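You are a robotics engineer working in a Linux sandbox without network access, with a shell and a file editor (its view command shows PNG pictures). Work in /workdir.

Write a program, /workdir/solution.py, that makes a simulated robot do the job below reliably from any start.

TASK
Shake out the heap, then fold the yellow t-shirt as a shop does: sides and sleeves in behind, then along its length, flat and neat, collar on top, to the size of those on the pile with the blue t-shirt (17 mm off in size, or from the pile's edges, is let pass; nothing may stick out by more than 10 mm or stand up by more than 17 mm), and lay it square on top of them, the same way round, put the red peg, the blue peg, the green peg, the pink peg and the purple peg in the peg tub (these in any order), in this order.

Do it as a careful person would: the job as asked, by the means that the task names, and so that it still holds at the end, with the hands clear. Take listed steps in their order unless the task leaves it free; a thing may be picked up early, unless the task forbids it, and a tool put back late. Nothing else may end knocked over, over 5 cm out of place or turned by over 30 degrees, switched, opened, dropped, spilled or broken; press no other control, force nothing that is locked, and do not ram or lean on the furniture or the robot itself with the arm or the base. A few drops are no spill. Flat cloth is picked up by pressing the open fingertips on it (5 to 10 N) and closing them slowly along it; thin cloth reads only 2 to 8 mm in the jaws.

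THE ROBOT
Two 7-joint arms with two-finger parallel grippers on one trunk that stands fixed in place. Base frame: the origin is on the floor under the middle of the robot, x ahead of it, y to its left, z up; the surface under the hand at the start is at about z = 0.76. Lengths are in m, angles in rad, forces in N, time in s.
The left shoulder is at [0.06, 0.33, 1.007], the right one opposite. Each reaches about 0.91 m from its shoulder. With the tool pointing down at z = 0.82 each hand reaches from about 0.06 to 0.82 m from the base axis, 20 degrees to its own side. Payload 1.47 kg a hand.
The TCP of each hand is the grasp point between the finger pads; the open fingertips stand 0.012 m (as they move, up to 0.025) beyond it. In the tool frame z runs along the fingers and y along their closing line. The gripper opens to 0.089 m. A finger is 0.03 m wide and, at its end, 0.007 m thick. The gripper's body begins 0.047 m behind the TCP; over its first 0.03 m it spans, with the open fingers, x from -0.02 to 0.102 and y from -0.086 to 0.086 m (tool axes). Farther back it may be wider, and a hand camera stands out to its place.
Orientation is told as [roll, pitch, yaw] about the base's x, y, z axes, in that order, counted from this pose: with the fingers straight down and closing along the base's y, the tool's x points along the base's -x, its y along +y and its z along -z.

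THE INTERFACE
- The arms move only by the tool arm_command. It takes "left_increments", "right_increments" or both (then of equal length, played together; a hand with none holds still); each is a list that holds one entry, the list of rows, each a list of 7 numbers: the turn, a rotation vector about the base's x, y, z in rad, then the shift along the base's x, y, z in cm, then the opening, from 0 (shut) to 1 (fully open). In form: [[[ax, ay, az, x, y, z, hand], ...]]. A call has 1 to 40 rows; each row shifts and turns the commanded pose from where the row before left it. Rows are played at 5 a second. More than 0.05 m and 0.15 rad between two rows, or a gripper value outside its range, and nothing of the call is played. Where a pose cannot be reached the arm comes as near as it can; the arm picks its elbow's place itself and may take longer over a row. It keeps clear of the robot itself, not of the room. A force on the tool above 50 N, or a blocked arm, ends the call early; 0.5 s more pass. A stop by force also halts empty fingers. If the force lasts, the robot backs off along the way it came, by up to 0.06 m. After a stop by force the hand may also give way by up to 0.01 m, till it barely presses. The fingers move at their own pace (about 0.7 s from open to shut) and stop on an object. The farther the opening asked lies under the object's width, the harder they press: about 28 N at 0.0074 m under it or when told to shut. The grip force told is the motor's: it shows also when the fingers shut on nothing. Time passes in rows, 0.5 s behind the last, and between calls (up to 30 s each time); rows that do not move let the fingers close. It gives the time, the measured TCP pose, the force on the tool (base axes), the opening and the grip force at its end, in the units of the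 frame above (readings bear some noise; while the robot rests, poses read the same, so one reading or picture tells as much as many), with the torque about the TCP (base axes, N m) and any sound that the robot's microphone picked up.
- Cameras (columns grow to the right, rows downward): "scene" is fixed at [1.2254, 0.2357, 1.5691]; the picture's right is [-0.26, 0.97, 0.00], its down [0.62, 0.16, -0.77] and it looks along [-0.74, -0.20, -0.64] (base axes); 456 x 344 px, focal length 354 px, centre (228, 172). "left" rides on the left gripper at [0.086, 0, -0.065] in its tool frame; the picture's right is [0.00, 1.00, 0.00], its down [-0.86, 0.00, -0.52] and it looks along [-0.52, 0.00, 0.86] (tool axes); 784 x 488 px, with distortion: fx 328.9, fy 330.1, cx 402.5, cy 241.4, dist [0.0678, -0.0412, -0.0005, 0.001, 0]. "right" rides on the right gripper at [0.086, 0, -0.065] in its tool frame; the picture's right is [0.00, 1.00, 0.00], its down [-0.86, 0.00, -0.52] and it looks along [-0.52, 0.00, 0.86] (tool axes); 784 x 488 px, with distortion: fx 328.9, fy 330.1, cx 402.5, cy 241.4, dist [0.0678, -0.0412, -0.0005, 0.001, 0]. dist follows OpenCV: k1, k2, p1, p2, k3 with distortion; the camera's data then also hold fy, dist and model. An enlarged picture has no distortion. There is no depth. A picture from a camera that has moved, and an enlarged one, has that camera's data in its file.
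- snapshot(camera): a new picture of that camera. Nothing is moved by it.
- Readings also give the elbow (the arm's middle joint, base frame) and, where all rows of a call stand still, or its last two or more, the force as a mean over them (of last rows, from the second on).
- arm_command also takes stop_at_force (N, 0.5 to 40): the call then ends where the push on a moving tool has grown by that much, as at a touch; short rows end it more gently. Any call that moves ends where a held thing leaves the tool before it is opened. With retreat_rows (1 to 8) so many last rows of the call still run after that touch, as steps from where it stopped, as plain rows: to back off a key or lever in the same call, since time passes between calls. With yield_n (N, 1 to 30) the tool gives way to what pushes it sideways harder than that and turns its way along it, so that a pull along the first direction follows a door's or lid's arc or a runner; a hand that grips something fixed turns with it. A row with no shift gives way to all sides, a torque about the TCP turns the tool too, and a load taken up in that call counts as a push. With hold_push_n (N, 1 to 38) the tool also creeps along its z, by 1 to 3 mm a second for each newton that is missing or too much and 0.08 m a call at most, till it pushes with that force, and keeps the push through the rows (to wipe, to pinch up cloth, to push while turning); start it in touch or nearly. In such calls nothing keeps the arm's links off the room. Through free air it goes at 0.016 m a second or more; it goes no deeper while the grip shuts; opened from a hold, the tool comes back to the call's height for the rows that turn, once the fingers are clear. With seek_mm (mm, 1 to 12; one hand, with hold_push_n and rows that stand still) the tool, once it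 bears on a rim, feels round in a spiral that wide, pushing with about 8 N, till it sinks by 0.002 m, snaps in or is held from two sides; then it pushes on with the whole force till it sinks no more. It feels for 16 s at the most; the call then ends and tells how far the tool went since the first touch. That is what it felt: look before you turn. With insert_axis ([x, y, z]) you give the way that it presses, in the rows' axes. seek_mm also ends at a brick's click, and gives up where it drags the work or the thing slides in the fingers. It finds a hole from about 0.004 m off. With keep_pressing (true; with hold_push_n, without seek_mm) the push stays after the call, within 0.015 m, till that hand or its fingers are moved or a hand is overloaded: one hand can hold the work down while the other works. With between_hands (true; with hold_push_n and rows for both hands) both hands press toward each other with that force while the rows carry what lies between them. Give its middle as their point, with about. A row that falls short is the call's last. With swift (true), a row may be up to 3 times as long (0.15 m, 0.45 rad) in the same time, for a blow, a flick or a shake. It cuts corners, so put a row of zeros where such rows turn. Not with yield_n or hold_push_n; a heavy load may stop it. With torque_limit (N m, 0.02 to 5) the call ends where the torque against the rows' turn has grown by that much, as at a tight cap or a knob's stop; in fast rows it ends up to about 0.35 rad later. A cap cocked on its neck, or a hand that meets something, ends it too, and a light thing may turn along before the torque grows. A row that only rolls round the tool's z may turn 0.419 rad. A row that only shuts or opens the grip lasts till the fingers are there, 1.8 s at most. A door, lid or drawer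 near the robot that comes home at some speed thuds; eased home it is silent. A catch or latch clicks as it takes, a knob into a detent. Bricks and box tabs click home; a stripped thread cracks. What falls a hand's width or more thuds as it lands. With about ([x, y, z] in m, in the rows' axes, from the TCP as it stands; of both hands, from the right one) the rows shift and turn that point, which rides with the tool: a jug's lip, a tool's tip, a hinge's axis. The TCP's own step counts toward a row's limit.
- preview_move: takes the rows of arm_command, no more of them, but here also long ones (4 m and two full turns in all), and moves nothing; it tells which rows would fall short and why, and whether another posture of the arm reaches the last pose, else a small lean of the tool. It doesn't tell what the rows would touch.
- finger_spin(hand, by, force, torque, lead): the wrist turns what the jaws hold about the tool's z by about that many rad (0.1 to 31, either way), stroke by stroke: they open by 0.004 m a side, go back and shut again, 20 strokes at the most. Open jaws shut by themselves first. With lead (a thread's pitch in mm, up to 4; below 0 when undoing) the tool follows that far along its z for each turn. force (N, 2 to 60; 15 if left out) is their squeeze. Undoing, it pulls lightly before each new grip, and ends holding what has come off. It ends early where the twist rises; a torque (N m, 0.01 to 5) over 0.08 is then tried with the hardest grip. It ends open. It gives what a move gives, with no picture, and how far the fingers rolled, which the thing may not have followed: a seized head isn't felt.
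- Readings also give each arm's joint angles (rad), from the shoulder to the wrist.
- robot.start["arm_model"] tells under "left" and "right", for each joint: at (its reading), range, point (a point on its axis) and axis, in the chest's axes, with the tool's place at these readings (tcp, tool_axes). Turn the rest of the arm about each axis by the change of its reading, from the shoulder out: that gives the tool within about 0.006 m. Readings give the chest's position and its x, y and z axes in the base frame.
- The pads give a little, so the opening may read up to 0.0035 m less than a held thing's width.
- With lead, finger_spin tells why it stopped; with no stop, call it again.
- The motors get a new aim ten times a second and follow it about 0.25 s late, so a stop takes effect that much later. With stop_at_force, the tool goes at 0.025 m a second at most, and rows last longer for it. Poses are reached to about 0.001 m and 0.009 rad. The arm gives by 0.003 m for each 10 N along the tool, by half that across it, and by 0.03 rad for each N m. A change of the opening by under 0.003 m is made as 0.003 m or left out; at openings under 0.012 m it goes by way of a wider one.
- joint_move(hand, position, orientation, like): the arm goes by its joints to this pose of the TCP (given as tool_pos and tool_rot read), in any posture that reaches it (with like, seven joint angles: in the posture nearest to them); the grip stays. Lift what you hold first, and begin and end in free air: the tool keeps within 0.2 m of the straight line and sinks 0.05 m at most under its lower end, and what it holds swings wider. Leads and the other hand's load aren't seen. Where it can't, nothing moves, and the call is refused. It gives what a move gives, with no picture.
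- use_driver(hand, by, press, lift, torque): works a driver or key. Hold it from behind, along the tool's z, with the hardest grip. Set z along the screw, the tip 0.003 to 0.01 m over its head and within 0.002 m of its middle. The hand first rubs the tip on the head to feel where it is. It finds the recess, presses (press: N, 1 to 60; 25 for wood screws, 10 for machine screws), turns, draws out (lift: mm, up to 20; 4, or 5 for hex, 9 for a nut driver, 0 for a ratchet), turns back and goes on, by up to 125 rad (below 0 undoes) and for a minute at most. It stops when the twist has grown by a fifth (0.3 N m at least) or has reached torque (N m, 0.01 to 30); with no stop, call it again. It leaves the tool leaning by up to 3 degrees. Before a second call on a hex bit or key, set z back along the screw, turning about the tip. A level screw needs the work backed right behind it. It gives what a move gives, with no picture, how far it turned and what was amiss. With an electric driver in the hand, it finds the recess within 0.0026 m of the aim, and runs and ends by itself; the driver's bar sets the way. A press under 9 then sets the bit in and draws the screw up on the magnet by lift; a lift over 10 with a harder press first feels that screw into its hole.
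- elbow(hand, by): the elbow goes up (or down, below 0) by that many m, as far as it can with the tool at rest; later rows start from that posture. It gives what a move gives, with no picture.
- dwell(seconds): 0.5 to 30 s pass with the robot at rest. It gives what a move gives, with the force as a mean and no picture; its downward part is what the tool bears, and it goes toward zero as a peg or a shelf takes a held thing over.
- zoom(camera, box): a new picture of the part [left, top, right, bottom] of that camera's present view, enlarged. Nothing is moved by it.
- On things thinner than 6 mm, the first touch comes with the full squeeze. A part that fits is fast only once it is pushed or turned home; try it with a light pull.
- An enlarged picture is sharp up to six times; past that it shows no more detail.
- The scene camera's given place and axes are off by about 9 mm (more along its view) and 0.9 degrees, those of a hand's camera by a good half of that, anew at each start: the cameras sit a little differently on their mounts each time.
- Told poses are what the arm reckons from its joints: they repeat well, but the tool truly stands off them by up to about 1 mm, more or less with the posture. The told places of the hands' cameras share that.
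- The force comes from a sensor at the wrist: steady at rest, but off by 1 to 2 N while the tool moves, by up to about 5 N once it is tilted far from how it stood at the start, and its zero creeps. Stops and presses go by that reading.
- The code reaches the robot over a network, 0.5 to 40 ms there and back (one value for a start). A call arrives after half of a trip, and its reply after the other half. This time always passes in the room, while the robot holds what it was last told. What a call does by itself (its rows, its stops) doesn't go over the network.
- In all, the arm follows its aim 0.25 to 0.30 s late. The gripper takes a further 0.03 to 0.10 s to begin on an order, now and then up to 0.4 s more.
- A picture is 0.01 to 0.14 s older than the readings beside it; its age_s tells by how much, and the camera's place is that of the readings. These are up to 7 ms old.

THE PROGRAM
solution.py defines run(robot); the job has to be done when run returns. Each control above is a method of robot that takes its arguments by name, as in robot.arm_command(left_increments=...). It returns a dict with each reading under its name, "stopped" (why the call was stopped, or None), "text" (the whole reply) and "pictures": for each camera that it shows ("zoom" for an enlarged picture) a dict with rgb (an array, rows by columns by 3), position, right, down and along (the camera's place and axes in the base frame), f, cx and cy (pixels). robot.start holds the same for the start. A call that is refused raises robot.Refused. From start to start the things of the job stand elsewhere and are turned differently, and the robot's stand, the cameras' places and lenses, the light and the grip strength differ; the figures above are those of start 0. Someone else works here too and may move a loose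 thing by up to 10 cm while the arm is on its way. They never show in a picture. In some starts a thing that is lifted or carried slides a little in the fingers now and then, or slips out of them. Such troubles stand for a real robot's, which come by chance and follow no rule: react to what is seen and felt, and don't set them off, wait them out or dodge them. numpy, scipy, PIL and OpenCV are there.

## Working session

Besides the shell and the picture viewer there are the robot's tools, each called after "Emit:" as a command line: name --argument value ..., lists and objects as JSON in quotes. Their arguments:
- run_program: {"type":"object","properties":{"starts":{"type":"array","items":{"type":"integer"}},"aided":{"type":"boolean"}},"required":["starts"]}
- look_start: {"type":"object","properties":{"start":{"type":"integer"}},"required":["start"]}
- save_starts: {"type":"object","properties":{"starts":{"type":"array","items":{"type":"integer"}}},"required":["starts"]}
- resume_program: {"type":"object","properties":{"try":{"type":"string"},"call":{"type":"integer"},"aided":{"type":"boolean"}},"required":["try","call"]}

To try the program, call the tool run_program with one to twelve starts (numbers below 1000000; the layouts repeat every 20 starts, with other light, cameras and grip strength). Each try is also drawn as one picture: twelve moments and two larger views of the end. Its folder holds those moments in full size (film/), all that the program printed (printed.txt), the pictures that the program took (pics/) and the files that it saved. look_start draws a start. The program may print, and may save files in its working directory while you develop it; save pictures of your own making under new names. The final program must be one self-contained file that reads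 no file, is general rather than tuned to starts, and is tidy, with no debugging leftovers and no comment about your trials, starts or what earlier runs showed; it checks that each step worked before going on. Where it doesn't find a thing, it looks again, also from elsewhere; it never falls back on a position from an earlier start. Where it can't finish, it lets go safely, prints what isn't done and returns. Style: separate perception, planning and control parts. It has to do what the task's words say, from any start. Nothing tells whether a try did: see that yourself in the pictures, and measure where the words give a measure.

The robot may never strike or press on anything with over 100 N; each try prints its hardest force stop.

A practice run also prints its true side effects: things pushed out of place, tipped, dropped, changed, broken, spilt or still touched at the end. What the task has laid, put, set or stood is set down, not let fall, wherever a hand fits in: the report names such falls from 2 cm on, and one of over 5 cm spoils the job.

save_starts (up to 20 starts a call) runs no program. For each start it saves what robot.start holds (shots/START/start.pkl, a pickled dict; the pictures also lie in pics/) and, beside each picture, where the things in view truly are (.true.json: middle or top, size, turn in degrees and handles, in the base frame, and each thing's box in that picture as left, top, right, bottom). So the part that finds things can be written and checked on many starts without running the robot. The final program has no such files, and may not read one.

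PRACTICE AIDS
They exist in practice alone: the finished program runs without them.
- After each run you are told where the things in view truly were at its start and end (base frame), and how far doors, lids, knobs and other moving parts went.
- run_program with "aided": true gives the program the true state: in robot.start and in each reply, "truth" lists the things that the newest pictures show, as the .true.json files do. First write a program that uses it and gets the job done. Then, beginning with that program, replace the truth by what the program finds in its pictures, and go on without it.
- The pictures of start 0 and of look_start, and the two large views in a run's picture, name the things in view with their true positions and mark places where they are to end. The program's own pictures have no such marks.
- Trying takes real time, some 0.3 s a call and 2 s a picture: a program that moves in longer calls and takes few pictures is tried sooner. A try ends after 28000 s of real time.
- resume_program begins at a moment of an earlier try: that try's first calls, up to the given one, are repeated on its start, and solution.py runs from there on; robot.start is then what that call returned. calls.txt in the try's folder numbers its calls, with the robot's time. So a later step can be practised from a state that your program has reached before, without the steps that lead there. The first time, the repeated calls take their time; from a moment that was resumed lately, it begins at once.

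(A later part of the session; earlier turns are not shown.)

```bash
cd /workdir; cat src/h_job.py
```

```text
# ---------------------------------------------------------------- the job: the t-shirt


class ShirtJob:
    """Brings the shirt step by step from a heap to the pile, choosing each step from a new look at it."""

    def __init__(self, arms, look):
        self.arms, self.look = arms, look
        self.pile, self.top = look.pile(), look.pile_level + PILE_CROWN
        self.folds = 0
        self.expected = None
        self.free_side = None
        self.on_pile = False
        self.steps = []

    def run(self):
        """Tells whether the shirt has come to lie folded on the pile; a poor result is done again while time lasts."""
        while len(self.steps) < 90 and self.steps[-6:] != ['trouble'] * 6:
            spent = self.arms.reading['time'] / SHIRT_TIME
            try:
                if self.on_pile:
                    self.on_pile = False
                    pictures = self.look.pile_from_above(self.pile)
                    misfit = misfit_on_pile(pictures, self.look.edge, self.pile, self.top)
                    note('MISFIT', misfit)
                    if misfit < min(1.0, 0.88 + 0.2 * spent) or spent > 0.8:
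                        return misfit < 1
                    self.take_off_pile(find_cloth(pictures[-1], self.look.edge, self.top + 0.015))
                elif spent < 1:
                    self.advance(self.look.cloth(TABLE_Z + 0.004 + 0.003 * self.folds, None if self.steps else 0.4))
                else:
                    break
            except Trouble as trouble:
                print(f'Looking again, since {trouble}')
                note('TROUBLE', trouble)
                self.steps.append('trouble')
                self.let_go()
        return False

    def begins(self, step, plan, most):
        """Tells whether there is a plan for a step that has not been taken too often in a row, and counts it."""
        if plan is None or self.steps[-most:] == [step] * most:
            return False
        self.steps.append(step)
        return True

    def advance(self, cloth):
        """Takes the most advanced step that the shirt is ready for."""
        folds, expected, free_side = self.folds, self.expected, self.free_side
        self.folds, self.expected, self.free_side = 0, None, None
        collar, hem = find_collar(cloth, expected), find_hem(cloth)
        frame, sides = None, []
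        if is_sound(cloth, collar) or expected and collar.neck_error < 0.0045:
            frame = collar.frame
            sides = [side for side in (find_side(cloth, collar, sign) for sign in (1, -1)) if side]
        face_up = bool(frame) and lies_face_up(cloth, frame)
        note('STATE', folds, 'area', cloth.area, 'neck', collar.neck_error, collar.half_width, 'up', face_up, [(s.sign, bool(s.clean)) for s in sides], 'hem', bool(hem), 'frame', bool(frame), 'exp', expected and (expected.origin.round(3).tolist(), round(bearing(expected.down)), free_side, round(norm(expected.origin - collar.frame.origin), 3)))
        frame = frame or expected or (hem if hem and hem.of(cloth.outline)[0].min() < 0.07 else None)
        signs = [free_side] if free_side else sorted((1, -1), key=lambda sign: (
            sign not in [side.sign for side in sides], sign if face_up else -sign))
        widths = strip_widths(self.pile)
        if self.begins('check', plan_lift_off(cloth, self.pile), 1):
            self.on_pile = True
        elif face_up and folds == 2 and self.begins('stack', ends := plan_length_fold(cloth, collar, self.pile), 2):
            self.stack(ends)
        elif face_up and folds and self.begins('second', fold := plan_second_fold(cloth, collar, sides, widths), 2):
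            self.fold_second_side(*fold)
        elif face_up and self.begins('first', fold := plan_first_fold(collar, sides, widths), 6):
            self.fold_first_side(*fold)
        elif frame and self.begins('side', ends := plan_side_hold(cloth, frame, signs), 4):
            self.spread_from_side(ends)
        elif hem and self.begins('hem', ends := plan_hem_hold(cloth, hem), 2):
            self.spread_from_corners(ends)
        elif not frame and self.begins('corner', ends := plan_corner_hold(cloth), 2):
            self.spread_from_corners(ends)
        elif frame and self.begins('sleeve', spot := plan_sleeve_pick(cloth, frame), 3):
            self.pick_and_shake(cloth, spot)
        elif self.steps and self.begins('end', spot := plan_end_pick(cloth, collar), 1):
            self.pick_and_shake(cloth, spot)
        else:
            self.steps.append('tip')
            self.pick_and_shake(cloth, plan_tip_pick(cloth, self.steps.count('tip') - 1))

    # -- shaking out

    def stand_by(self):
        """Levels the right wrist, ready to look at the shirt from the side."""
        self.arms.level_wrist('right', self.side_view(SHOULDER['right'][:2] + 0.7 * heading(10), 0, TABLE_Z + 0.355))

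    def pick_and_shake(self, cloth, spot):
        spot = kept_clear(spot, cloth.centre, self.look.limit)
        self.stand_by()
        self.arms.pinch({'left': plan_pinch('left', spot, free_yaw('left', spot), 0.05)}, clearance=0.12)
        self.shake_out()

    def shake_out(self):
        """Shakes out the shirt that the left hand has pinched, and lays it on the table."""
        note('HANG', self.arms.fingertips('left'), self.steps[-1])
        self.hang()
        self.take_low_end()
        self.shake_and_spread()

    def hang(self):
        """Lets the shirt hang from the left hand."""
        arms = self.arms
        place = vec(self.look.edge + 0.14, 0.25)
        yaw = free_yaw('left', place)
        arms.move(left=[hover('left', arms.pose['left'], 0.1),
                        reaching('left', vec(*place, TABLE_Z + 0.36), yaw, 0, tilts=range(20, 86))])
        arms.move(step=0.03, settle=3, left=reaching('left', vec(*place, TABLE_Z + 0.68), yaw, 0, tilts=[62]),
                  right=self.side_view(place, 0, TABLE_Z + 0.32))
        arms.check_hold(['left'])

    @staticmethod
    def side_view(place, swing, height):
        """The right hand's pose for seeing the end of a cloth that hangs over a place, down to a height."""
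        way = azimuth('right', place) + swing
        return camera_pose(vec(*(place - 0.26 * heading(way)), height + 0.135), way - 180, 80)

    def sight_low_end(self, holder, swing, height):
        """The camera's place and its ray to the low end; where that is not in view it looks again higher up."""
        arms = self.arms
        for rise in (0.0, 0.1):
            pose = self.side_view(holder[:2], swing, height + rise)
            if abs(arms.reading['right_joint angles'][2]) > 1.2:
                arms.level_wrist('right', pose)
            if norm(pose[:3] - arms.pose['right'][:3]) > 0.02:
                arms.move(settle=2, right=pose)
            picture = arms.picture('right')
            ray = find_low_end(picture, holder)
            if ray is not None:
                return picture.origin, ray
        raise Trouble('the hanging t-shirt is not in view')

    def take_low_end(self):
        """Grips the lowest end of the hanging shirt with the right hand."""
        arms = self.arms
        holder = arms.fingertips('left')
        way = azimuth('right', holder)
        origin, ray = self.sight_low_end(holder, 0, TABLE_Z + 0.32)
        height = max(origin[2] + ray[2] * norm(holder[:2] - origin[:2]) / norm(ray[:2]), TABLE_Z + 0.14)
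        for swing in (28, 15, 28):
            sights = self.sight_low_end(holder, swing, height) + self.sight_low_end(holder, 0, height)
            middle, miss = closest_approach(*sights)
            origin, ray = sights[2:]
            end = origin + ray * ((middle - origin) @ ray)
            note('low end', end, 'from holder', end - holder, 'miss', miss, 'gap', arms.gap('left'))
            if norm(end[:2] - holder[:2]) > 0.15 or end[2] < TABLE_Z + 0.1:
                continue
            ahead = vec(*heading(way), 0)
            grip = make_pose(end + (0, 0, 0.012) + min(abs(miss), 0.015) * ahead, way - 180, FULL_GAP, 88, way)
            arms.move(step=0.035, right=[altered(grip, -0.09 * ahead), grip])
            arms.move(right=altered(arms.pose['right'], gap=0.0))
            if arms.holds('right'):
                return
            arms.move(right=altered(grip, -0.09 * ahead))
            arms.check_hold(['left'])
        raise Trouble('the right hand missed the low end')

    def shake_and_spread(self):
        """Stretches the shirt between the hands, shakes it and trails it down on to the table."""
        arms, edge = self.arms, self.look.edge
        length = norm(arms.fingertips('left') - arms.pose['right'][:3]) - 0.005
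        note('length', length, arms.gap('left'), arms.gap('right'))
        low = self.look.limit + max(0.045, 0.24 - length / 2)

        def pair(x, z):
            return {'left': reaching('left', vec(edge + x, low + length, TABLE_Z + z), 170, 0),
                    'right': reaching('right', vec(edge + x, low, TABLE_Z + z), -120, 0)}

        way = azimuth('right', arms.pose['right'])
        upright = make_pose(arms.pose['right'][:3] + vec(*(-0.08 * heading(way)), 0.04), way - 180, 0, 15, way)
        beside = upright[:3] + 0.9 * length * unit(vec(0.1, 0.8, 0.6))
        arms.move(left=[reaching('left', beside, 170, 0, tilts=range(35, 86)), pair(0.09, 0.46)['left']],
                  right=[upright, pair(0.09, 0.46)['right']])
        arms.shake()
        path = [pair(0.05, 0.36), pair(0.07, 0.28), pair(0.31, 0.05), pair(0.36, 0.04)]
        arms.move(**{hand: [poses[hand] for poses in path] for hand in HANDS})
        arms.move(**{hand: altered(arms.pose[hand], gap=0.05) for hand in HANDS})

    def let_go(self):
        """Sets down whatever cloth is in the hands and opens them."""
        arms = self.arms
        for _ in range(3):
            try:
                self.set_down([hand for hand in HANDS if arms.holds(hand) and arms.pose[hand][2] > TABLE_Z + 0.07])
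                break
            except Trouble as trouble:
                print(f'While setting the t-shirt down, {trouble}')
                note('TROUBLE in let_go', trouble)
        arms.play({hand: [altered(arms.pose[hand], gap=max(0.05, arms.pose[hand][7]))] for hand in HANDS})

    def set_down(self, holders):
        """Lowers the cloth in some hands on to the free part of the table, with an empty hand out of its way."""
        arms, edge, middle = self.arms, self.look.edge, self.look.limit + 0.22
        if not holders:
            return
        waypoints = {}
        for hand in HANDS:
            if hand in holders:
                y = middle + (0.13 * SIDE[hand] if len(holders) == 2 else 0)
                yaw = free_yaw(hand, vec(edge + 0.25, y))
                height = max(arms.pose[hand][2], TABLE_Z + 0.3)
                waypoints[hand] = [hover(hand, arms.pose[hand], height - arms.pose[hand][2]),
                                   reaching(hand, vec(edge + 0.14, y, height - 0.05), yaw, 0),
                                   reaching(hand, vec(edge + 0.33, y, TABLE_Z + 0.06), yaw, 0)]
            else:
                arms.move(**{hand: altered(arms.pose[hand], gap=0.05)})
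                arms.move(**{hand: self.look.way_up(hand, vec(edge + 0.12, 0.2 + 0.42 * SIDE[hand]), 0.5)})
        arms.move(**waypoints)

    # -- holding a line of the shirt

    def take(self, hold, gap=0.04, anchor=(0, 0)):
        hold.set_ends({hand: kept_clear(end, hold.centre, self.look.limit) for hand, end in hold.ends.items()})
        self.arms.pinch(hold.pinches(gap, anchor))
        hold.set_ends({hand: self.arms.fingertips(hand)[:2] for hand in HANDS})
        note('TAKE', self.steps[-1], hold.ends['left'], hold.ends['right'], 'span', hold.span, 'gaps', self.arms.gap('left'), self.arms.gap('right'))

    def lift(self, hold, centre, angle, height):
        self.arms.move(**hold.path([(hold.centre, hold.angle, TABLE_Z + 0.05),
                                    ((hold.centre + centre) / 2, (hold.angle + angle) / 2, TABLE_Z + 0.65 * height),
                                    (centre, angle, TABLE_Z + height)]))
        self.arms.check_hold()

    def tauten(self, hold, z, most):
        """Draws the hands apart by small steps, till the line between them takes a slight pull."""
        self.arms.move(settle=2, **hold.poses(hold.centre, hold.angle, z))
        slack, span = self.arms.tension(), hold.span
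        while hold.span < span + most and self.arms.tension() < slack + 0.8:
            hold.span += 0.004
            self.arms.move(settle=2, **hold.poses(hold.centre, hold.angle, z))
        note('   tauten', slack, self.arms.tension() - slack, hold.span - span)

    def trail(self, hold, lay, hang):
        """Lays the hanging shirt down by drawing it over the table, and lets go of it."""
        def stations(*steps):
            return hold.path([(lay.end - lay.way * back, lay.angle, TABLE_Z + height) for back, height in steps])

        self.arms.move(step=0.035, settle=3, **stations((hang + 0.03, hang + 0.035)))
        self.arms.check_hold()
        self.arms.move(step=0.035, **stations((hang + 0.03, hang), (hang - 0.02, hang - 0.085), (0.1, 0.065),
                                              (0.04, 0.018), (0.0, 0.008)))
        self.arms.release(lay.way)

    def expect(self, hold, lay):
        """Notes how a shirt should lie that has been trailed by one side, its shoulder in the left hand."""
        shoulder = hold.tip('left', lay.end, lay.angle)
        self.expected = Frame(shoulder + 0.048 * heading(lay.angle) - 0.075 * lay.way, -heading(lay.angle))
        self.free_side = -int(np.sign(self.expected.across @ lay.way))

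    def spread_from_corners(self, ends):
        """Shakes the shirt by two corners and lays it out slantwise, trailing toward the left arm."""
        edge, limit = self.look.edge, self.look.limit
        along, way = heading(62) * norm(ends['left'] - ends['right']) / 2, heading(-28)
        lay = Lay(vec(edge + 0.475 - along[0], limit + 0.035 + along[1]), 62, way)
        hold = LineHold(ends, lay.end - 0.2 * way, lay.angle)
        self.take(hold)
        self.lift(hold, lay.end - 0.33 * way, lay.angle, 0.52)
        self.arms.shake()
        self.trail(hold, lay, 0.4)

    def spread_from_side(self, ends):
        """Shakes the shirt by one side and lays it out face up, so that the other side lies smooth."""
        edge, middle = self.look.edge, self.look.limit + 0.22
        hold = LineHold(ends, vec(edge + 0.22, middle), 90)
        self.take(hold)
        hold.span += np.clip(0.37 - hold.span, 0.004, 0.016)
        top = vec(edge + 0.16, middle, TABLE_Z + 0.45)
        self.lift(hold, top[:2], 90, top[2] - TABLE_Z)
        self.arms.shake()
        forward = -1 if hangs_facing(self.arms.picture('scene'), top, vec(0, 1)) else 1
        note('forward', forward)
        lay = plan_lay(edge, self.look.limit, forward, 0.375, 90)
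        lay = lay._replace(end=lay.end + (0, max(0.0, 0.36 - hold.span) / 2))
        self.trail(hold, lay, 0.35)
        self.expect(hold, lay)

    # -- folding

    def fold_first_side(self, ends, outward):
        """Lifts the shirt by the fold line and lays it down over the side that hangs from that line."""
        forward = np.sign(normal(ends['right'] - ends['left']) @ outward)
        lay = plan_lay(self.look.edge, self.look.limit - 0.005, forward, 0.3, FOLD_ANGLE)
        hold = LineHold(ends, lay.end, lay.angle)
        self.take(hold, anchor=-outward)
        hold.span += 0.006
        self.lift(hold, lay.end - 0.33 * lay.way, lay.angle, 0.38)
        self.trail(hold, lay, 0.33)
        self.expect(hold, lay)
        self.folds = 1

    def fold_second_side(self, ends, outward):
        """Lifts the fold line just far enough for the side to swing in under it."""
        hold = LineHold(ends, (ends['left'] + ends['right']) / 2, 90)
        self.take(hold, anchor=-outward)
        hold.span += 0.006
        lay = Lay(hold.centre, hold.angle, outward)

        def stations(*steps):
            return hold.path([(lay.end - outward * back, lay.angle, TABLE_Z + height) for back, height in steps])

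        self.arms.move(step=0.03, settle=2, **stations((0.015, 0.04), (0.09, 0.12), (0.13, 0.148)))
        self.arms.check_hold()
        self.arms.move(step=0.025, **stations((0.07, 0.06), (0.03, 0.02), (-0.006, 0.008)))
        self.arms.release(outward)
        self.expect(hold, lay)
        self.folds, self.free_side = 2, None

    # -- on the pile

    def stack(self, ends):
        """Lifts the strip by its middle and lays it on the pile, the hem's half under the collar's."""
        arms = self.arms
        self.pile = pile = self.look.pile()
        ahead = -pile.frame.down
        end, angle = pile.frame.at(pile.length - 0.014, 0), bearing(ahead) + 90
        note('PILE', pile.frame.at(pile.length / 2, 0), bearing(ahead), pile.length, pile.width, self.top)

        def stations(*steps):
            return [(end + ahead * back, angle, self.top + height) for back, height in steps]

        hold = CloseHold(ends)
        self.take(hold, gap=0.05)
        self.tauten(hold, TABLE_Z + 0.05, 0.018)
        arms.move(step=0.03, settle=3, **hold.path([(hold.centre, 0.75 * hold.angle + 0.25 * angle, TABLE_Z + 0.3),
                                                    *stations((0.24, 0.265))]))
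        arms.check_hold()
        arms.move(step=0.025, **hold.path(stations((0.24, 0.235), (0.215, 0.185), (0.06, 0.06), (0.02, 0.026),
                                                   (0.0, 0.016))))
        arms.release(-ahead)
        self.on_pile = True
        self.look.stand_clear()
        peek(self)
        self.pat()

    def pat(self):
        """Presses down both sides of the shirt on the pile, where the sleeves lie under it."""
        yaw = nearest_angle(bearing(self.pile.frame.across), -90, 180)
        for t in (-0.065, 0.065):
            above = make_pose(vec(*self.pile.frame.at(0.115, t), self.top + 0.075), yaw, 0.05)
            self.arms.move(right=[altered(above, (0, 0, 0.02)), above])
            self.arms.touch_down('right', 0.055)
            note('PAT', t, self.arms.fingertips('right'))
            self.arms.move(right=above)

    def take_off_pile(self, cloth):
        """Lifts a shirt that does not lie as it should off the pile by its shoulder, and shakes it out anew."""
        arms = self.arms
        spot = plan_lift_off(cloth, self.pile)
        if spot is None:
            raise Trouble('the t-shirt is not on the pile')
        self.steps.append('lift off')
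        yaw = nearest_angle(90, free_yaw('left', spot), 180)
        above = plan_pinch('left', spot, yaw, 0.04, self.top + 0.045).pose
        arms.move(right=self.look.way_up('right', vec(self.look.edge + 0.1, -0.55), 0.5))
        arms.move(left=[hover('left', above, 0.04), above])
        arms.touch_down('left', self.top + 0.045 - TABLE_Z)
        arms.pinch({'left': Pinch(arms.pose['left'].copy(), np.zeros(3))}, clearance=0.008)
        place = vec(self.look.edge + 0.2, 0.2)
        arms.move(left=[hover('left', arms.pose['left'], 0.15),
                        reaching('left', vec(*place, TABLE_Z + 0.3), free_yaw('left', place), 0)])
        self.stand_by()
        self.shake_out()
```

```bash
cd /workdir; cat src/c_shirt.py src/c_things.py
```

```text
# ---------------------------------------------------------------- perception: the t-shirt

Collar = namedtuple('Collar', 'frame half_width neck_error shoulder_error')
Side = namedtuple('Side', 'sign frame clean')
Panel = namedtuple('Panel', 'frame length width waver')


class Frame:
    """Coordinates on the shirt: s down from the middle between the neck points, t across."""

    def __init__(self, origin, down):
        self.origin, self.down, self.across = np.asarray(origin, float), unit(down), normal(unit(down))

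    def at(self, s, t):
        return self.origin + np.multiply.outer(s, self.down) + np.multiply.outer(t, self.across)

    def of(self, points):
        offset = np.asarray(points) - self.origin
        return offset @ self.down, offset @ self.across


def rms(misfits):
    return float(np.sqrt(np.mean(np.minimum(np.abs(misfits), 0.012) ** 2)))


def find_cloth(picture, edge, z=TABLE_Z + 0.004):
    view = TopView(picture, (edge - 0.03, -0.45), (edge + 0.51, 0.78), z)
    found = pieces(opened(is_yellow(view.colours), 3), 4000)
    if not found:
        raise Trouble('the yellow t-shirt is not in view')
    vivid = view.colours[..., 2] < 0.42 * view.colours[..., 0]
    return Shape(view, max(found, key=lambda piece: (piece & vivid).sum()))


def hanging_view(picture, top, across, half_width, drop):
    """The points and colours of an upright plane that hangs from a point."""
    heights, offsets = np.meshgrid(np.arange(top[2] - drop, top[2] - 0.02, 0.0015),
                                   np.arange(-half_width, half_width, 0.0015), indexing='ij')
    points = np.dstack([top[:2] + offsets[..., None] * across, heights])
    return points, picture.sample(points)


def find_low_end(picture, holder):
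    """The ray from the camera to the lowest end of the cloth that hangs from a point, if that is in view."""
    points, colours = hanging_view(picture, holder, normal(unit(holder[:2] - picture.origin[:2])), 0.14, 0.62)
    heights = points[..., 2]
    found = pieces(opened(is_yellow(colours) & (colours[..., 2] < 0.45 * colours[..., 0]), 3), 150)
    if not found:
        return None
    cloth = max(found[:3], key=lambda piece: (heights[piece] - heights.min()).sum())
    lowest = heights[cloth].min()
    end = points[cloth & (heights < lowest + 0.025)].mean(0)
    end[2] = lowest
    return unit(end - picture.origin)


def printed_area(colours, cloth):
    """How many pixels of a filled mask of the cloth show the print that is on its front."""
    marks = opened(cloth & ~is_yellow(colours) & (colours.max(-1) > 0.3), 5)
    return int(marks.sum())


def hangs_facing(picture, top, across):
    """Whether the shirt that hangs from a line shows its front to a camera."""
    _, colours = hanging_view(picture, top, across, 0.25, 0.3)
    found = pieces(opened(is_yellow(colours), 3), 2000)
    return bool(found) and printed_area(colours, ndimage.binary_fill_holes(found[0])) > 60


def lies_face_up(cloth, frame):
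    s, t = frame.of(cloth.view.points)
    return printed_area(cloth.view.colours, cloth.mask & (np.abs(s - 0.15) < 0.08) & (np.abs(t) < 0.09)) > 350


def find_collar(cloth, expected=None):
    """The stretch of the outline that best fits a neckline with a shoulder beside it.

    Where the shirt is expected to lie in some frame, only the outline near that frame's origin is searched.
    The errors are in metres; those of the shoulders are keyed by the sign of t.
    """
    share = np.linspace(-1, 1, 13)
    beyond = vec(0.006, 0.015, 0.03, 0.045, 0.06, 0.075, 0.09)
    fall = np.interp(beyond, (0, 0.015, 0.082, 0.132), (0, 0.012, 0.046, 0.075))
    probes = vec(-0.004, 0.004)[:, None]

    def misfit(frame, half):
        def along(s, t):
            return (cloth.depth_at(frame.at(s + probes, t + 0 * probes)) - 0.85 * probes).ravel()
        return (along(0.015 * (1 - share ** 2), half * share),
                {side: along(fall, side * (half + beyond)) for side in (1, -1)})

    def cost(frame, half):
        neck, shoulders = misfit(frame, half)
        better, worse = sorted(rms(values) for values in shoulders.values())
        return 1.5 * rms(neck) + better + 0.15 * worse

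    def frame_of(x):
        return Frame(x[:2], heading(np.degrees(x[2])))

    guesses = []
    outline = cloth.outline[::2]
    for i, first in enumerate(outline):
        ahead = np.roll(outline, -i, 0)[:110]
        last = ahead[np.argmax(np.linalg.norm(ahead - first, axis=1) >= 2 * NECK_HALF - 0.003)]
        x = vec(*(first + last) / 2, np.radians(bearing(normal(last - first))), NECK_HALF - 0.0015)
        astray = bool(expected) and (frame_of(x).down @ expected.down < 0.8 or norm(x[:2] - expected.origin) > 0.06)
        guesses.append((cost(frame_of(x), x[3]) + astray, x))
    fits = []
    for _, x in sorted(guesses, key=lambda guess: guess[0])[:8]:
        def residuals(x):
            neck, shoulders = misfit(frame_of(x), x[3])
            return np.r_[1.5 * neck, shoulders[1], shoulders[-1], 0.7 * (x[3] - NECK_HALF)]
        x = least_squares(residuals, x, loss='cauchy', f_scale=0.002, x_scale=(0.01, 0.01, 0.1, 0.01), max_nfev=15).x
        fits.append((cost(frame_of(x), x[3]) + max(0.0, abs(x[3] - NECK_HALF) - 0.007), x))
    x = min(fits, key=lambda fit: fit[0])[1]
    neck, shoulders = misfit(frame_of(x), x[3])
    return Collar(frame_of(x), x[3], rms(neck), {side: rms(values) for side, values in shoulders.items()})


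def is_sound(cloth, collar):
    """Whether a collar fits well enough, with a whole shirt below it, to be believed without other signs."""
    s = collar.frame.of(cloth.outline)[0]
    return (collar.neck_error + min(collar.shoulder_error.values()) < 0.0064
            and cloth.area > 0.07 and s.min() > -0.03 and s.max() > 0.35)


def find_side(cloth, collar, side):
    """One side of the shirt from the shoulder to the hem corner, or None where either is not seen.

    Its frame is fitted to the hem corner; it is clean when that corner and the sleeve lie spread out.
    """
    neck = collar.frame.at(0, side * collar.half_width)
    tip = cloth.extreme(collar.frame.down + 0.8 * side * collar.frame.across)
    astray = norm(tip - collar.frame.at(BODY_LENGTH, side * BODY_HALF))
    if collar.shoulder_error[side] > 0.005 or abs(norm(tip - neck) - 0.44) > 0.07 or astray > 0.14:
        return None
    cut = np.vstack([np.linspace((-0.15, 0), (-0.015, 0), 8), np.linspace((0, -0.015), (0, -0.09), 6)]) * (1, side)
    angle = bearing(tip - neck) - side * bearing((BODY_LENGTH, BODY_HALF - NECK_HALF))
    fit = least_squares(lambda x: cloth.depth_at(Frame(x[:2], heading(x[2])).at(*cut.T)), vec(*tip, angle),
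                        loss='soft_l1', f_scale=0.003, x_scale=(0.01, 0.01, 5), max_nfev=25)
    corner = Frame(fit.x[:2], heading(fit.x[2]))
    sleeve = collar.frame.at(vec(0.09, 0.14), side * vec(0.16, 0.18))
    clean = (rms(fit.fun) < 0.0035 and corner.down @ collar.frame.down > 0.88
             and abs(norm(corner.origin - neck) - 0.445) < 0.03 and cloth.depth_at(sleeve).min() > 0)
    note('   side', side, bool(clean), rms(fit.fun), collar.shoulder_error[side], norm(corner.origin - neck))
    return Side(side, Frame(corner.at(-BODY_LENGTH, -side * BODY_HALF), corner.down), clean)


def fit_edge(shape, frame, side, first, last):
    """The line t(s) of the outline on one side between two values of s, and its worst departure from that."""
    s, t = frame.of(shape.outline)
    chosen = (s > first) & (s < last) & (side * t > 0.03)
    if chosen.sum() < 20:
        raise Trouble('an edge of the t-shirt is not in view')
    line = np.polyfit(s[chosen], t[chosen], 1)
    return line, float(np.abs(t[chosen] - np.polyval(line, s[chosen])).max())


def fit_panel(shape, down):
    """The place and size of a shirt with its sides folded in, from a rough idea of its direction."""
    frame = Frame(shape.centre, down)
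    for _ in range(3):
        s = frame.of(shape.outline)[0]
        edges = [fit_edge(shape, frame, side, s.min() + 0.055, s.max() - 0.025) for side in (1, -1)]
        slope, offset = (edges[0][0] + edges[1][0]) / 2
        frame = Frame(frame.at(0, offset), frame.down + slope * frame.across)
    s, t = frame.of(shape.outline)
    return Panel(Frame(frame.at(s.min(), 0), frame.down), np.ptp(s) + shape.view.step,
                 np.ptp(t) + shape.view.step, max(edge[1] for edge in edges))


def find_hem(cloth):
    """The shirt's frame from its hem, where that lies straight with both corners free; else None."""
    corners = cv2.approxPolyDP((cloth.outline * 1000).astype(np.float32), 6, True)[:, 0] / 1000
    cut = np.vstack([np.linspace((0, -0.9), (0, 0.9), 11), np.linspace((-0.02, 1), (-0.13, 1), 6),
                     np.linspace((-0.02, -1), (-0.13, -1), 6)])

    def misfit(x):
        return cloth.depth_at(Frame(x[:2], heading(x[2])).at(cut[:, 0], cut[:, 1] * x[3]))

    guesses = [vec(*(first + last) / 2, bearing(last - first) - 90, norm(last - first) / 2)
               for first, last in itertools.permutations(corners, 2) if 0.24 < norm(last - first) < 0.35]
    fits = [least_squares(misfit, x, loss='soft_l1', f_scale=0.003, x_scale=(0.01, 0.01, 5, 0.01), max_nfev=20)
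            for x in sorted(guesses, key=lambda x: rms(misfit(x)))[:6]]
    for fit in sorted(fits, key=lambda fit: rms(fit.fun)):
        frame = Frame(fit.x[:2] - BODY_LENGTH * heading(fit.x[2]), heading(fit.x[2]))
        beyond = frame.of(cloth.outline)[0].max() - BODY_LENGTH
        if rms(fit.fun) < 0.0065 and 0.13 < fit.x[3] < 0.175 and beyond < 0.025 and cloth.area > 0.07:
            note('   hem', rms(fit.fun), fit.x[3])
            return frame
    return None


# ---------------------------------------------------------------- perception: pile, pegs and tub

Box = namedtuple('Box', 'centre angle length width')


def bounding_box(points):
    """The least rectangle round some points; the angle is that of its length."""
    centre, size, angle = cv2.minAreaRect((points * 1000).astype(np.float32))
    return Box(vec(*centre) / 1000, angle + 90 * (size[1] > size[0]), max(size) / 1000, min(size) / 1000)


def right_half(picture, edge, z):
    return TopView(picture, (edge - 0.02, -0.62), (edge + 0.56, 0.12), z)


def find_blue_shirt(picture, edge, z):
    view = right_half(picture, edge, z)
    found = pieces(opened(has_hue(view.colours, PILE_HUES), 3), 15000)
    if not found:
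        raise Trouble('the blue t-shirt is not in view')
    return Shape(view, found[0])


def find_pile_level(pictures, edge):
    """The height of the blue t-shirt's outline, from two pictures taken side by side above it."""
    z = TABLE_Z + 0.03
    sights = []
    for picture in pictures:
        sights += picture.origin, unit(vec(*find_blue_shirt(picture, edge, z).centre, z) - picture.origin)
    return float(closest_approach(*sights)[0][2])


def find_pile(picture, edge, z):
    """The blue t-shirt as a panel whose origin is at its collar, with the shaded rim round it."""
    shape = find_blue_shirt(picture, edge, z)
    box = bounding_box(shape.outline)
    ways = [heading(box.angle), -heading(box.angle)]
    collar_end = min(ways, key=lambda way: ((shape.view.points[shape.mask] - box.centre) @ way
                                            > box.length / 2 - 0.02).sum())
    seen = fit_panel(shape, -collar_end)
    return Panel(Frame(seen.frame.at(-PILE_RIM, 0), seen.frame.down), seen.length + 2 * PILE_RIM,
                 seen.width + 2 * PILE_RIM, seen.waver)


def find_tub(picture, edge):
    view = right_half(picture, edge, TABLE_Z + TUB_HEIGHT)
    found = pieces(opened(has_hue(view.colours, TUB_HUES), 3), 700)
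    if not found or found[0].sum() < 3000:
        raise Trouble('the peg tub is not in view')
    middle = view.points[found[0]].mean(0)
    points = [view.points[piece] for piece in found]
    return bounding_box(np.vstack([part for part in points if norm(part.mean(0) - middle) < 0.1]))


def find_pegs(picture, edge, z=TABLE_Z + 0.016):
    """The pegs in view, by colour."""
    view = right_half(picture, edge, z)
    pegs = {}
    for name, hues in PEG_HUES.items():
        mask = opened(closed(has_hue(view.colours, hues), 7), 3)
        boxes = [bounding_box(view.points[piece]) for piece in pieces(mask, 450)]
        boxes = [box for box in boxes if 0.055 < box.length < 0.1 and 0.01 < box.width < 0.032]
        if boxes:
            pegs[name] = min(boxes, key=lambda box: abs(box.length - PEG_LENGTH))
    return pegs


def shows_in_tub(picture, tub, name):
    """Whether some of a peg is seen within the tub's rim."""
    view = TopView(picture, tub.centre - 0.1, tub.centre + 0.1, TABLE_Z + TUB_HEIGHT)
    inside = np.abs(Frame(tub.centre, heading(tub.angle)).of(view.points)).max(0) < tub.width / 2
    return opened(inside & has_hue(view.colours, PEG_HUES[name]), 3).sum() > 60


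# ---------------------------------------------------------------- perception: the t-shirt on the pile


def find_relief(pictures, cloth):
    """The heights of the cloth well inside its outline: the levels at which some pictures of it agree best."""
    inner = cloth.view.points[cloth.depth > 0.012]
    low, high = inner.min(0) - 0.015, inner.max(0) + 0.015
    levels = cloth.view.z + np.arange(-0.016, 0.05, 0.002)

    def blurred(image, sigma):
        return cv2.GaussianBlur(image, (0, 0), sigma)

    def grain(picture, z):
        shade = np.log(TopView(picture, low, high, z).colours[..., :2].sum(-1) + 0.05)
        fine = blurred(shade, 0.8) - blurred(shade, 4)
        return fine / (np.sqrt(blurred(fine ** 2, 4)) + 0.002)

    discord = [blurred(np.var([grain(picture, z) for picture in pictures], 0), 7) for z in levels]
    rows, columns = ((inner - low) / cloth.view.step).round().astype(int).T
    return levels[np.argmin(discord, 0)][rows, columns]


def misfit_on_pile(pictures, edge, pile, top):
    """The worst fault of the folded shirt on the pile, as a share of what is let pass.

    The last picture is from straight above it. The collar lies low on the pile, the other edges are thick.
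    """
    low, high = (find_cloth(pictures[-1], edge, top + rise) for rise in (0.002, 0.018))
    collar = find_collar(low, pile.frame)
    s, t = pile.frame.of(high.outline)
    ends = vec(-pile.frame.of(low.outline)[0].min(), s.max() - pile.length) - CLOTH_THICKNESS / 2
    widest = vec(t.max(), -t.min()) - (pile.width + CLOTH_THICKNESS) / 2
    near_pile = np.linalg.norm(low.view.points - pile.frame.at(pile.length / 2, 0), axis=-1) < 0.2
    bare = pieces(opened(near_pile & has_hue(low.view.colours, PILE_HUES), 5), 2500)
    note('   lying', ends, widest, len(bare), collar.neck_error, lies_face_up(low, collar.frame))
    if (bare or np.abs([ends, widest]).max() > 2 * OFF_LIMIT or collar.neck_error > 0.0045
            or not lies_face_up(low, collar.frame)):
        return np.inf
    lines, bumps = zip(*(fit_edge(high, pile.frame, sign, 0.06, pile.length - 0.03) for sign in (1, -1)))
    sides = np.abs([np.polyval(line, 0.54 * pile.length) for line in lines]) - (pile.width + CLOTH_THICKNESS) / 2
    off = np.abs([*ends, *widest, *sides, ends.sum(), widest.sum(), sides.sum()]).max()
    stick_out = max(*(widest - sides), *bumps)
    stand_up = np.ptp(np.percentile(find_relief(pictures, high), (50, 98)))
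    note('   faults', 'L', ends.sum(), 'Wmax', widest.sum(), 'W', sides.sum(), 'sides', sides, 'out', widest - sides, vec(*bumps), 'up', stand_up)
    return max(off / OFF_LIMIT, stick_out / STICK_OUT_LIMIT, stand_up / STAND_UP_LIMIT)
```

```bash
cd /workdir; cat src/d_plan.py src/e_plan.py
```

```text
# ---------------------------------------------------------------- planning: poses
# A pose is a vector: TCP (3), lean as a rotation vector (3), unwrapped yaw (1), finger gap (1).

Pinch = namedtuple('Pinch', 'pose shift')
LEANS = sorted(range(-20, 76), key=abs)
LEAST_STRETCH = 0.155


def azimuth(hand, position):
    return bearing(np.asarray(position)[:2] - SHOULDER[hand][:2])


def free_yaw(hand, position):
    """The yaw in the middle of the wrist's range: the camera faces away from the shoulder."""
    return azimuth(hand, position) + 180 * SIDE[hand]


def make_pose(position, yaw, gap, tilt=0.0, toward=0.0):
    """The fingers lean by tilt from straight down toward a bearing."""
    return np.r_[position, np.radians(tilt) * heading(toward - 90), 0.0, np.radians(yaw), gap]


def turned_pose(position, turn, near_yaw, gap):
    """The pose for a rotation from straight down, with its yaw unwrapped toward a given one."""
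    down = vec(0, 0, -1)
    along = turn.apply(down)
    lean = unit(np.cross(down, along)) * np.arccos(np.clip(along @ down, -1, 1))
    yaw = nearest_angle((Rotation.from_rotvec(-lean) * turn).as_rotvec()[2], near_yaw, 2 * np.pi)
    return np.r_[position, lean, yaw, gap]


def tool_axes(pose):
    return (Rotation.from_rotvec(pose[3:6]) * Rotation.from_euler('z', pose[6])).as_matrix() @ TOOL_DOWN


def altered(pose, shift=(0, 0, 0), gap=None):
    return np.r_[pose[:3] + shift, pose[3:7], pose[7] if gap is None else gap]


def finger_length(gap):
    """How far the fingertips stand beyond the TCP."""
    return 0.025 - 0.013 * (gap / FULL_GAP) ** 2


def stretch(hand, pose):
    """The distance from the shoulder to the wrist; the arm is straight at 0.649."""
    along = tool_axes(pose)[:, 2]
    flange = pose[:3] - 0.247 * along - SHOULDER[hand]
    return norm(flange - 0.076 * unit(flange - (flange @ along) * along))


def reaching(hand, position, yaw, gap, toward=None, limit=0.615, tilts=range(0, 86)):
    """The most upright pose at a position that the arm reaches with ease."""
    toward = azimuth(hand, position) if toward is None else toward
    poses = []
    for tilt in tilts:
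        poses.append(make_pose(position, yaw, gap, tilt, toward))
        if stretch(hand, poses[-1]) <= limit:
            return poses[-1]
    return min(poses, key=lambda pose: stretch(hand, pose))


def camera_pose(camera, yaw, tilt=CAMERA_TILT, gap=FULL_GAP):
    """The pose that puts the hand's camera at a point; with the default tilt it looks straight down."""
    pose = make_pose(camera, yaw, gap, tilt, yaw + 180)
    return altered(pose, -tool_axes(pose) @ CAMERA_MOUNT)


def touching(centre, z, yaw, gap, tilt, toward):
    """The pose with both fingertips on a surface about a point; leaning fingers touch with a corner."""
    pose = make_pose(vec(*centre, z + 0.013 * np.sin(np.radians(abs(tilt)))), yaw, gap, tilt, toward)
    return altered(pose, -tool_axes(pose)[:, 2] * finger_length(gap))


def plan_pinch(hand, centre, yaw, gap, z=TABLE_Z, anchor=(0, 0)):
    """A pinch about a point, as upright and as near to a yaw as the reach allows.

    With an anchor, the finger that lies in that direction stays put and the other does all the travel.
    """
    options = itertools.product((0, 15, -15, 30, -30, 45, -45), range(-20, 36))
    for skew, tilt in sorted(options, key=lambda option: 0.4 * abs(option[0]) + abs(option[1])):
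        toward = nearest_angle(yaw + skew, azimuth(hand, centre), 180)
        middle = centre + 0.008 * np.clip(tilt / 10, -1, 1) * heading(toward)
        pose = touching(middle, z, yaw + skew, gap, tilt, toward)
        if LEAST_STRETCH <= stretch(hand, altered(pose, (0, 0, 0.02))) <= 0.635:
            return Pinch(pose, vec(*anchor, 0) * (gap - 0.004) / 2)
    raise Trouble(f'the {hand} hand cannot reach the cloth')


class LineHold:
    """Both hands hold the ends of a line on the cloth, the fingers closing across it.

    The line's angle is the bearing from the right hand to the left one.
    """

    def __init__(self, ends, final_centre, final_angle):
        self.set_ends(ends)
        places = [(self.centre, self.angle), (final_centre, final_angle)]

        def cost(twists):
            strain = max(abs(angle + twist - free_yaw(hand, self.tip(hand, centre, angle)))
                         for hand, twist in zip(HANDS, twists) for centre, angle in places)
            cameras_meet = self.span < 0.25 and twists[0] % 360 == 0 and twists[1] % 360 != 0
            return strain + 500 * cameras_meet

        self.twist = dict(zip(HANDS, min(itertools.product(range(-540, 541, 180), repeat=2), key=cost)))

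    def set_ends(self, ends):
        self.ends = ends
        self.centre = (ends['left'] + ends['right']) / 2
        self.span = norm(ends['left'] - ends['right'])
        self.angle = nearest_angle(bearing(ends['left'] - ends['right']), 90)

    def tip(self, hand, centre, angle):
        return centre + SIDE[hand] * self.span / 2 * heading(angle)

    def pinches(self, gap, anchor):
        return {hand: plan_pinch(hand, self.ends[hand], self.angle + self.twist[hand], gap, anchor=anchor)
                for hand in HANDS}

    def poses(self, centre, angle, z):
        """The hands with their fingertips on the line, each leaning as little as its reach allows.

        They lean about the line where that helps enough, since any other lean wrinkles the cloth.
        """
        poses = {}
        for hand in HANDS:
            tip = vec(*self.tip(hand, centre, angle), z)
            outward = azimuth(hand, tip)
            toward = np.clip(nearest_angle(angle + 90, outward, 180), outward - 33, outward + 33)
            for tilt in LEANS:
                pose = make_pose(tip, angle + self.twist[hand], 0, tilt, toward)
                poses[hand] = altered(pose, -tool_axes(pose)[:, 2] * finger_length(0))
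                if LEAST_STRETCH <= stretch(hand, poses[hand]) <= 0.625:
                    break
        return poses

    def path(self, stations):
        """Waypoints for both hands through stations of (centre, angle, fingertip height)."""
        fine = [vec(*stations[0][0], *stations[0][1:])]
        for centre, angle, z in stations[1:]:
            first, last = fine[-1], vec(*centre, angle, z)
            count = int(max(abs(last[2] - first[2]) / 15, norm((last - first)[[0, 1, 3]]) / 0.12)) + 1
            fine += [first + (last - first) * (i + 1) / count for i in range(count)]
        pairs = [self.poses(station[:2], station[2], station[3]) for station in fine]
        return {hand: [pair[hand] for pair in pairs] for hand in HANDS}


class CloseHold(LineHold):
    """A hold on a short line: the cameras face outward and the hands lean apart.

    They keep that lean and only swing about the line, so that the cloth between them stays straight.
    """

    def __init__(self, ends):
        self.set_ends(ends)
        self.twist = {'left': 180, 'right': -360}
        self.splay = np.degrees(np.arcsin(max(0.0, 0.14 - self.span) / 0.18))

    def inward(self, hand, angle):
        return angle + 90 + 90 * SIDE[hand]

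    def pinches(self, gap, anchor):
        poses = {hand: touching(self.ends[hand], TABLE_Z, self.angle + self.twist[hand], gap, self.splay,
                                self.inward(hand, self.angle)) for hand in HANDS}
        note('   close', self.splay, [round(stretch(hand, altered(pose, (0, 0, 0.02))), 3) for hand, pose in poses.items()])
        if max(stretch(hand, altered(pose, (0, 0, 0.02))) for hand, pose in poses.items()) > 0.645:
            raise Trouble('the hands cannot reach the cloth side by side')
        return {hand: Pinch(pose, np.zeros(3)) for hand, pose in poses.items()}

    def poses(self, centre, angle, z):
        for pitch in LEANS:
            poses = {}
            for hand in HANDS:
                yaw = np.radians(angle + self.twist[hand])
                turn = (Rotation.from_rotvec(np.radians(-pitch) * vec(*heading(angle), 0))
                        * Rotation.from_rotvec(np.radians(self.splay) * vec(*heading(self.inward(hand, angle) - 90), 0))
                        * Rotation.from_euler('z', yaw))
                pose = turned_pose(vec(*self.tip(hand, centre, angle), z), turn, yaw, 0)
                poses[hand] = altered(pose, -tool_axes(pose)[:, 2] * finger_length(0))
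            if all(LEAST_STRETCH <= stretch(hand, pose) <= 0.63 for hand, pose in poses.items()):
                break
        return poses


def interpolate(starts, waypoints, step, turn):
    """Rows of poses that take each hand through its waypoints, the hands keeping time."""
    rows = {hand: [] for hand in waypoints}
    current = {hand: starts[hand] for hand in waypoints}
    for targets in zip(*waypoints.values()):
        changes = {hand: target - current[hand] for hand, target in zip(waypoints, targets)}
        count = max(max(norm(c[:3]) / step, (norm(c[3:6]) + abs(c[6])) / turn) for c in changes.values())
        count = max(1, int(np.ceil(count - 1e-6)))
        for hand, change in changes.items():
            rows[hand] += [altered(current[hand] + change * (i + 1) / count, gap=current[hand][7] + change[7])
                           for i in range(count)]
            current[hand] = rows[hand][-1]
    return rows


def hover(hand, pose, height):
    """A pose above another, drawn toward the shoulder if the arm would be overstretched."""
    above = altered(pose, (0, 0, height))
    while stretch(hand, above) > 0.635:
        above[:2] -= 0.003 * heading(azimuth(hand, above))
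    return above



# ---------------------------------------------------------------- planning: the t-shirt

Lay = namedtuple('Lay', 'end angle way')


def awkwardness(ends):
    """How hard it is for the hands to take two points: too far to reach, or one hand under the other arm."""
    cost = 0.0
    for hand, other in (HANDS, HANDS[::-1]):
        arm = ends[other] - SHOULDER[other][:2]
        offset = ends[hand] - SHOULDER[other][:2]
        clearance = norm(offset - arm * np.clip(offset @ arm / (arm @ arm), 0, 1))
        reach = norm(ends[hand] - SHOULDER[hand][:2])
        cost += max(0.0, 0.22 - clearance) + max(0.0, reach - 0.72) * 0.6 + max(0.0, reach - 0.8) * 3
    return cost + max(0.0, ends['right'][1] - ends['left'][1]) * 0.5


def share_out(first, second):
    """Gives two points to the two hands."""
    return min(({'left': first, 'right': second}, {'left': second, 'right': first}), key=awkwardness)


def handiest(holds):
    """Of some pairs of ends, the one that the hands take most easily, if they can take any."""
    return min((ends for ends in holds if awkwardness(ends) < 0.16), key=awkwardness, default=None)


def kept_clear(point, toward, limit):
    """A point drawn toward another, as far as the fingers need to stay on the free part of the table."""
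    lack = limit + 0.015 - point[1]
    return point + (toward - point) * np.clip(lack / max(toward[1] - point[1], 0.001), 0, 0.4)


def plan_lay(edge, limit, forward, width, angle):
    """Where to end trailing the shirt sideways, collar to the left, as near as the free part of the table lets it lie.

    The shirt trails behind the hands by its width, which go away from the robot if forward is 1.
    """
    way = forward * heading(angle - 90)
    body = [(0.228, 0.0), (0.228, width - 0.18), (0.1, width), (-0.205, width - 0.08), (-0.205, 0.0)]
    offsets = np.array([along * heading(angle) - behind * way for along, behind in body])
    x = max(0.004 - offsets[:, 0].min(), 0.07)
    return Lay(vec(edge + x, limit - offsets[:, 1].min()), angle, way)


def hem_corner(cloth, frame, sign):
    return cloth.within(cloth.extreme(frame.down + 0.8 * sign * frame.across), 0.028)


def plan_hem_hold(cloth, frame):
    return handiest([share_out(*(hem_corner(cloth, frame, sign) for sign in (1, -1)))])


def side_ends(cloth, frame, sign):
    """A shoulder for the left hand, and the hem corner below it for the right.

    Where the side is short, its hem is tucked in; it is then taken higher up, so that the hem can fall free.
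    """
    shoulder = np.array([frame.at(s, sign * t) for t in (0.1, 0.085, 0.07, 0.055) for s in np.arange(0.03, 0.1, 0.002)])
    shoulder = shoulder[cloth.depth_at(shoulder) > 0.018]
    low = hem_corner(cloth, frame, sign)
    s, t = frame.of(low)
    if not len(shoulder) or s < 0.24 or sign * t < 0:
        return None
    if np.hypot(s, t) < 0.385:
        flank = frame.at(max(s - 0.07, 0.235), sign * np.arange(0.2, 0.03, -0.002))
        low = next(iter(flank[cloth.depth_at(flank) > 0.02]), low)
    return {'left': shoulder[0], 'right': low}


def plan_side_hold(cloth, frame, signs):
    """The ends of the first of some sides that the hands can take."""
    holds = (side_ends(cloth, frame, sign) for sign in signs)
    return next((ends for ends in holds if ends and handiest([ends])), None)


def plan_corner_hold(cloth):
    """The corner that has trailed farthest behind the shirt, with one of the ends that it was held by."""
    tips = [cloth.extreme(way) for way in ((-1, 0), (0.3, -1), (0.3, 1))]
    near, right, left = (cloth.within(tip, 0.028) for tip in tips)
    holds = []
    if cloth.area > 0.07:
        holds = [{'left': near, 'right': right}, {'left': left, 'right': near}]
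    elif cloth.area > 0.04 and cloth.stands_out(tips[0]):
        holds = [{'left': left, 'right': near}]
    return next((ends for ends in holds if norm(ends['left'] - ends['right']) > 0.2 and handiest([ends])), None)


def strip_widths(pile):
    """How wide to fold the shirt at the shoulders and at the hem; both ends spread when it is laid on the pile."""
    return pile.width - vec(0.026, 0.019)


def plan_first_fold(collar, sides, widths):
    """The ends of the line along which a side that lies spread out is folded in, and the way to that side."""
    shoulder, hem = widths / 2 + 0.001
    options = [({'left': collar.frame.at(0.048, side.sign * (collar.half_width - NECK_HALF + shoulder)),
                 'right': side.frame.at(BODY_LENGTH - 0.022, side.sign * hem)},
                side.sign * side.frame.across) for side in sides if side.clean]
    return min((option for option in options if handiest(option[:1])), key=lambda option: awkwardness(option[0]),
               default=None)


def plan_second_fold(cloth, collar, sides, widths):
    """The same for the other side, measured from the first fold; None unless that fold is straight and in place."""
    for side in sides:
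        hem = side.frame.at(BODY_LENGTH, 0)
        frame = Frame(collar.frame.origin, hem - collar.frame.origin)
        length = norm(hem - frame.origin)
        line, waver = fit_edge(cloth, frame, -side.sign, 0.06, length - 0.025)
        places = vec(0.048, length - 0.022)
        folds = -side.sign * np.polyval(line, places)
        note('   half', side.clean, 'length', length, 'folds', folds, 'want', widths / 2, 'waver', waver)
        if side.clean and waver < 0.009 and np.all(np.abs(folds - widths / 2) < (0.013, 0.019)):
            return dict(zip(HANDS, frame.at(places, side.sign * (widths - folds)))), side.sign * frame.across
    return None


def plan_length_fold(cloth, collar, pile):
    """The ends of the line across the folded strip; None unless the strip is straight and as wide as planned."""
    strip = fit_panel(cloth, cloth.centre - collar.frame.origin)
    off_centre = strip.frame.of(collar.frame.origin)[1]
    fold = pile.length + 0.007

    def edges(s):
        return vec(*(np.polyval(fit_edge(cloth, strip.frame, -SIDE[hand], s - 0.03, s + 0.03)[0], s) for hand in HANDS))

    s, t = strip.frame.of(cloth.outline)
    shoulder, middle, upper, whole = vec(np.ptp(edges(0.07)), np.ptp(edges(fold)), np.ptp(t[s < fold]), np.ptp(t))
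    note('   strip', strip.length, vec(shoulder, middle, upper, whole), pile.width, strip.waver, off_centre)
    if (shoulder < pile.width - 0.048 or middle < pile.width - 0.039 or upper > pile.width - 0.016
            or whole > pile.width - 0.006 or strip.waver > 0.011 or abs(strip.length - BODY_LENGTH) > 0.035
            or abs(off_centre) > 0.016):
        return None
    inset = np.clip((middle - 0.096) / 2, 0.027, 0.038)
    return {hand: strip.frame.at(fold, t + inset * SIDE[hand]) for hand, t in zip(HANDS, edges(fold))}


def plan_sleeve_pick(cloth, frame):
    """The sleeve that lies nearer to the robot."""
    tips = [cloth.extreme(sign * frame.across - 0.3 * frame.down) for sign in (1, -1)]
    return cloth.within(min(tips, key=lambda tip: tip[0]), 0.022)


def plan_end_pick(cloth, collar):
    """The end by which the left hand laid the shirt out, where no corner stands out behind it."""
    def at_neck(tip):
        return collar.neck_error < 0.002 and norm(tip - collar.frame.origin) < 0.075

    near, left = cloth.extreme((-1, 0)), cloth.extreme((0.3, 1))
    if cloth.area < 0.04 or at_neck(left) or cloth.stands_out(near) and not at_neck(near):
        return None
    return cloth.within(left, 0.022)


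def plan_tip_pick(cloth, turn):
    """The near tip of a shirt that has been laid out; of a heap, one of the two tips that stand out most."""
    if cloth.area > 0.04:
        return cloth.within(cloth.extreme((-1, 0)), 0.022)
    tips = [cloth.extreme(heading(angle)) for angle in range(0, 360, 20)]
    tips = [tip for tip in tips if norm(tip - SHOULDER['left'][:2]) < 0.76] or tips
    tips.sort(key=lambda tip: -norm(tip - cloth.centre))
    apart = [tip for tip in tips if norm(tip - tips[0]) > 0.1]
    return cloth.within(apart[0] if turn % 2 and apart else tips[0], 0.022)


def plan_lift_off(cloth, pile):
    """The point of the pile's top nearest to its left shoulder that lies well under the cloth; None if it is bare."""
    spots = pile.frame.at(*np.mgrid[0.045:pile.length - 0.03:0.003, -0.06:0.06:0.003].reshape(2, -1))
    return min(spots[cloth.depth_at(spots) > 0.018], key=lambda spot: norm(spot - spots[0]), default=None)


# ---------------------------------------------------------------- planning: the pegs


def peg_pose(centre, angle, z, gap):
    """The right hand's pose with its fingertips at a height, closing across a peg."""
    return reaching('right', vec(*centre, z + finger_length(gap)), nearest_angle(angle, -115, 180), gap, limit=0.63)


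def is_in_tub(tub, point):
    return np.abs(Frame(tub.centre, heading(tub.angle)).of(point)).max() < tub.width / 2


def place_in_tub(tub, count):
    """Where the next peg goes, and which way it lies: three side by side, the others on top."""
    angle = nearest_angle(tub.angle, 90, 90)
    return tub.centre + (-0.025, 0.025, 0.0, -0.012, 0.012)[count % 5] * heading(angle - 90), angle
```

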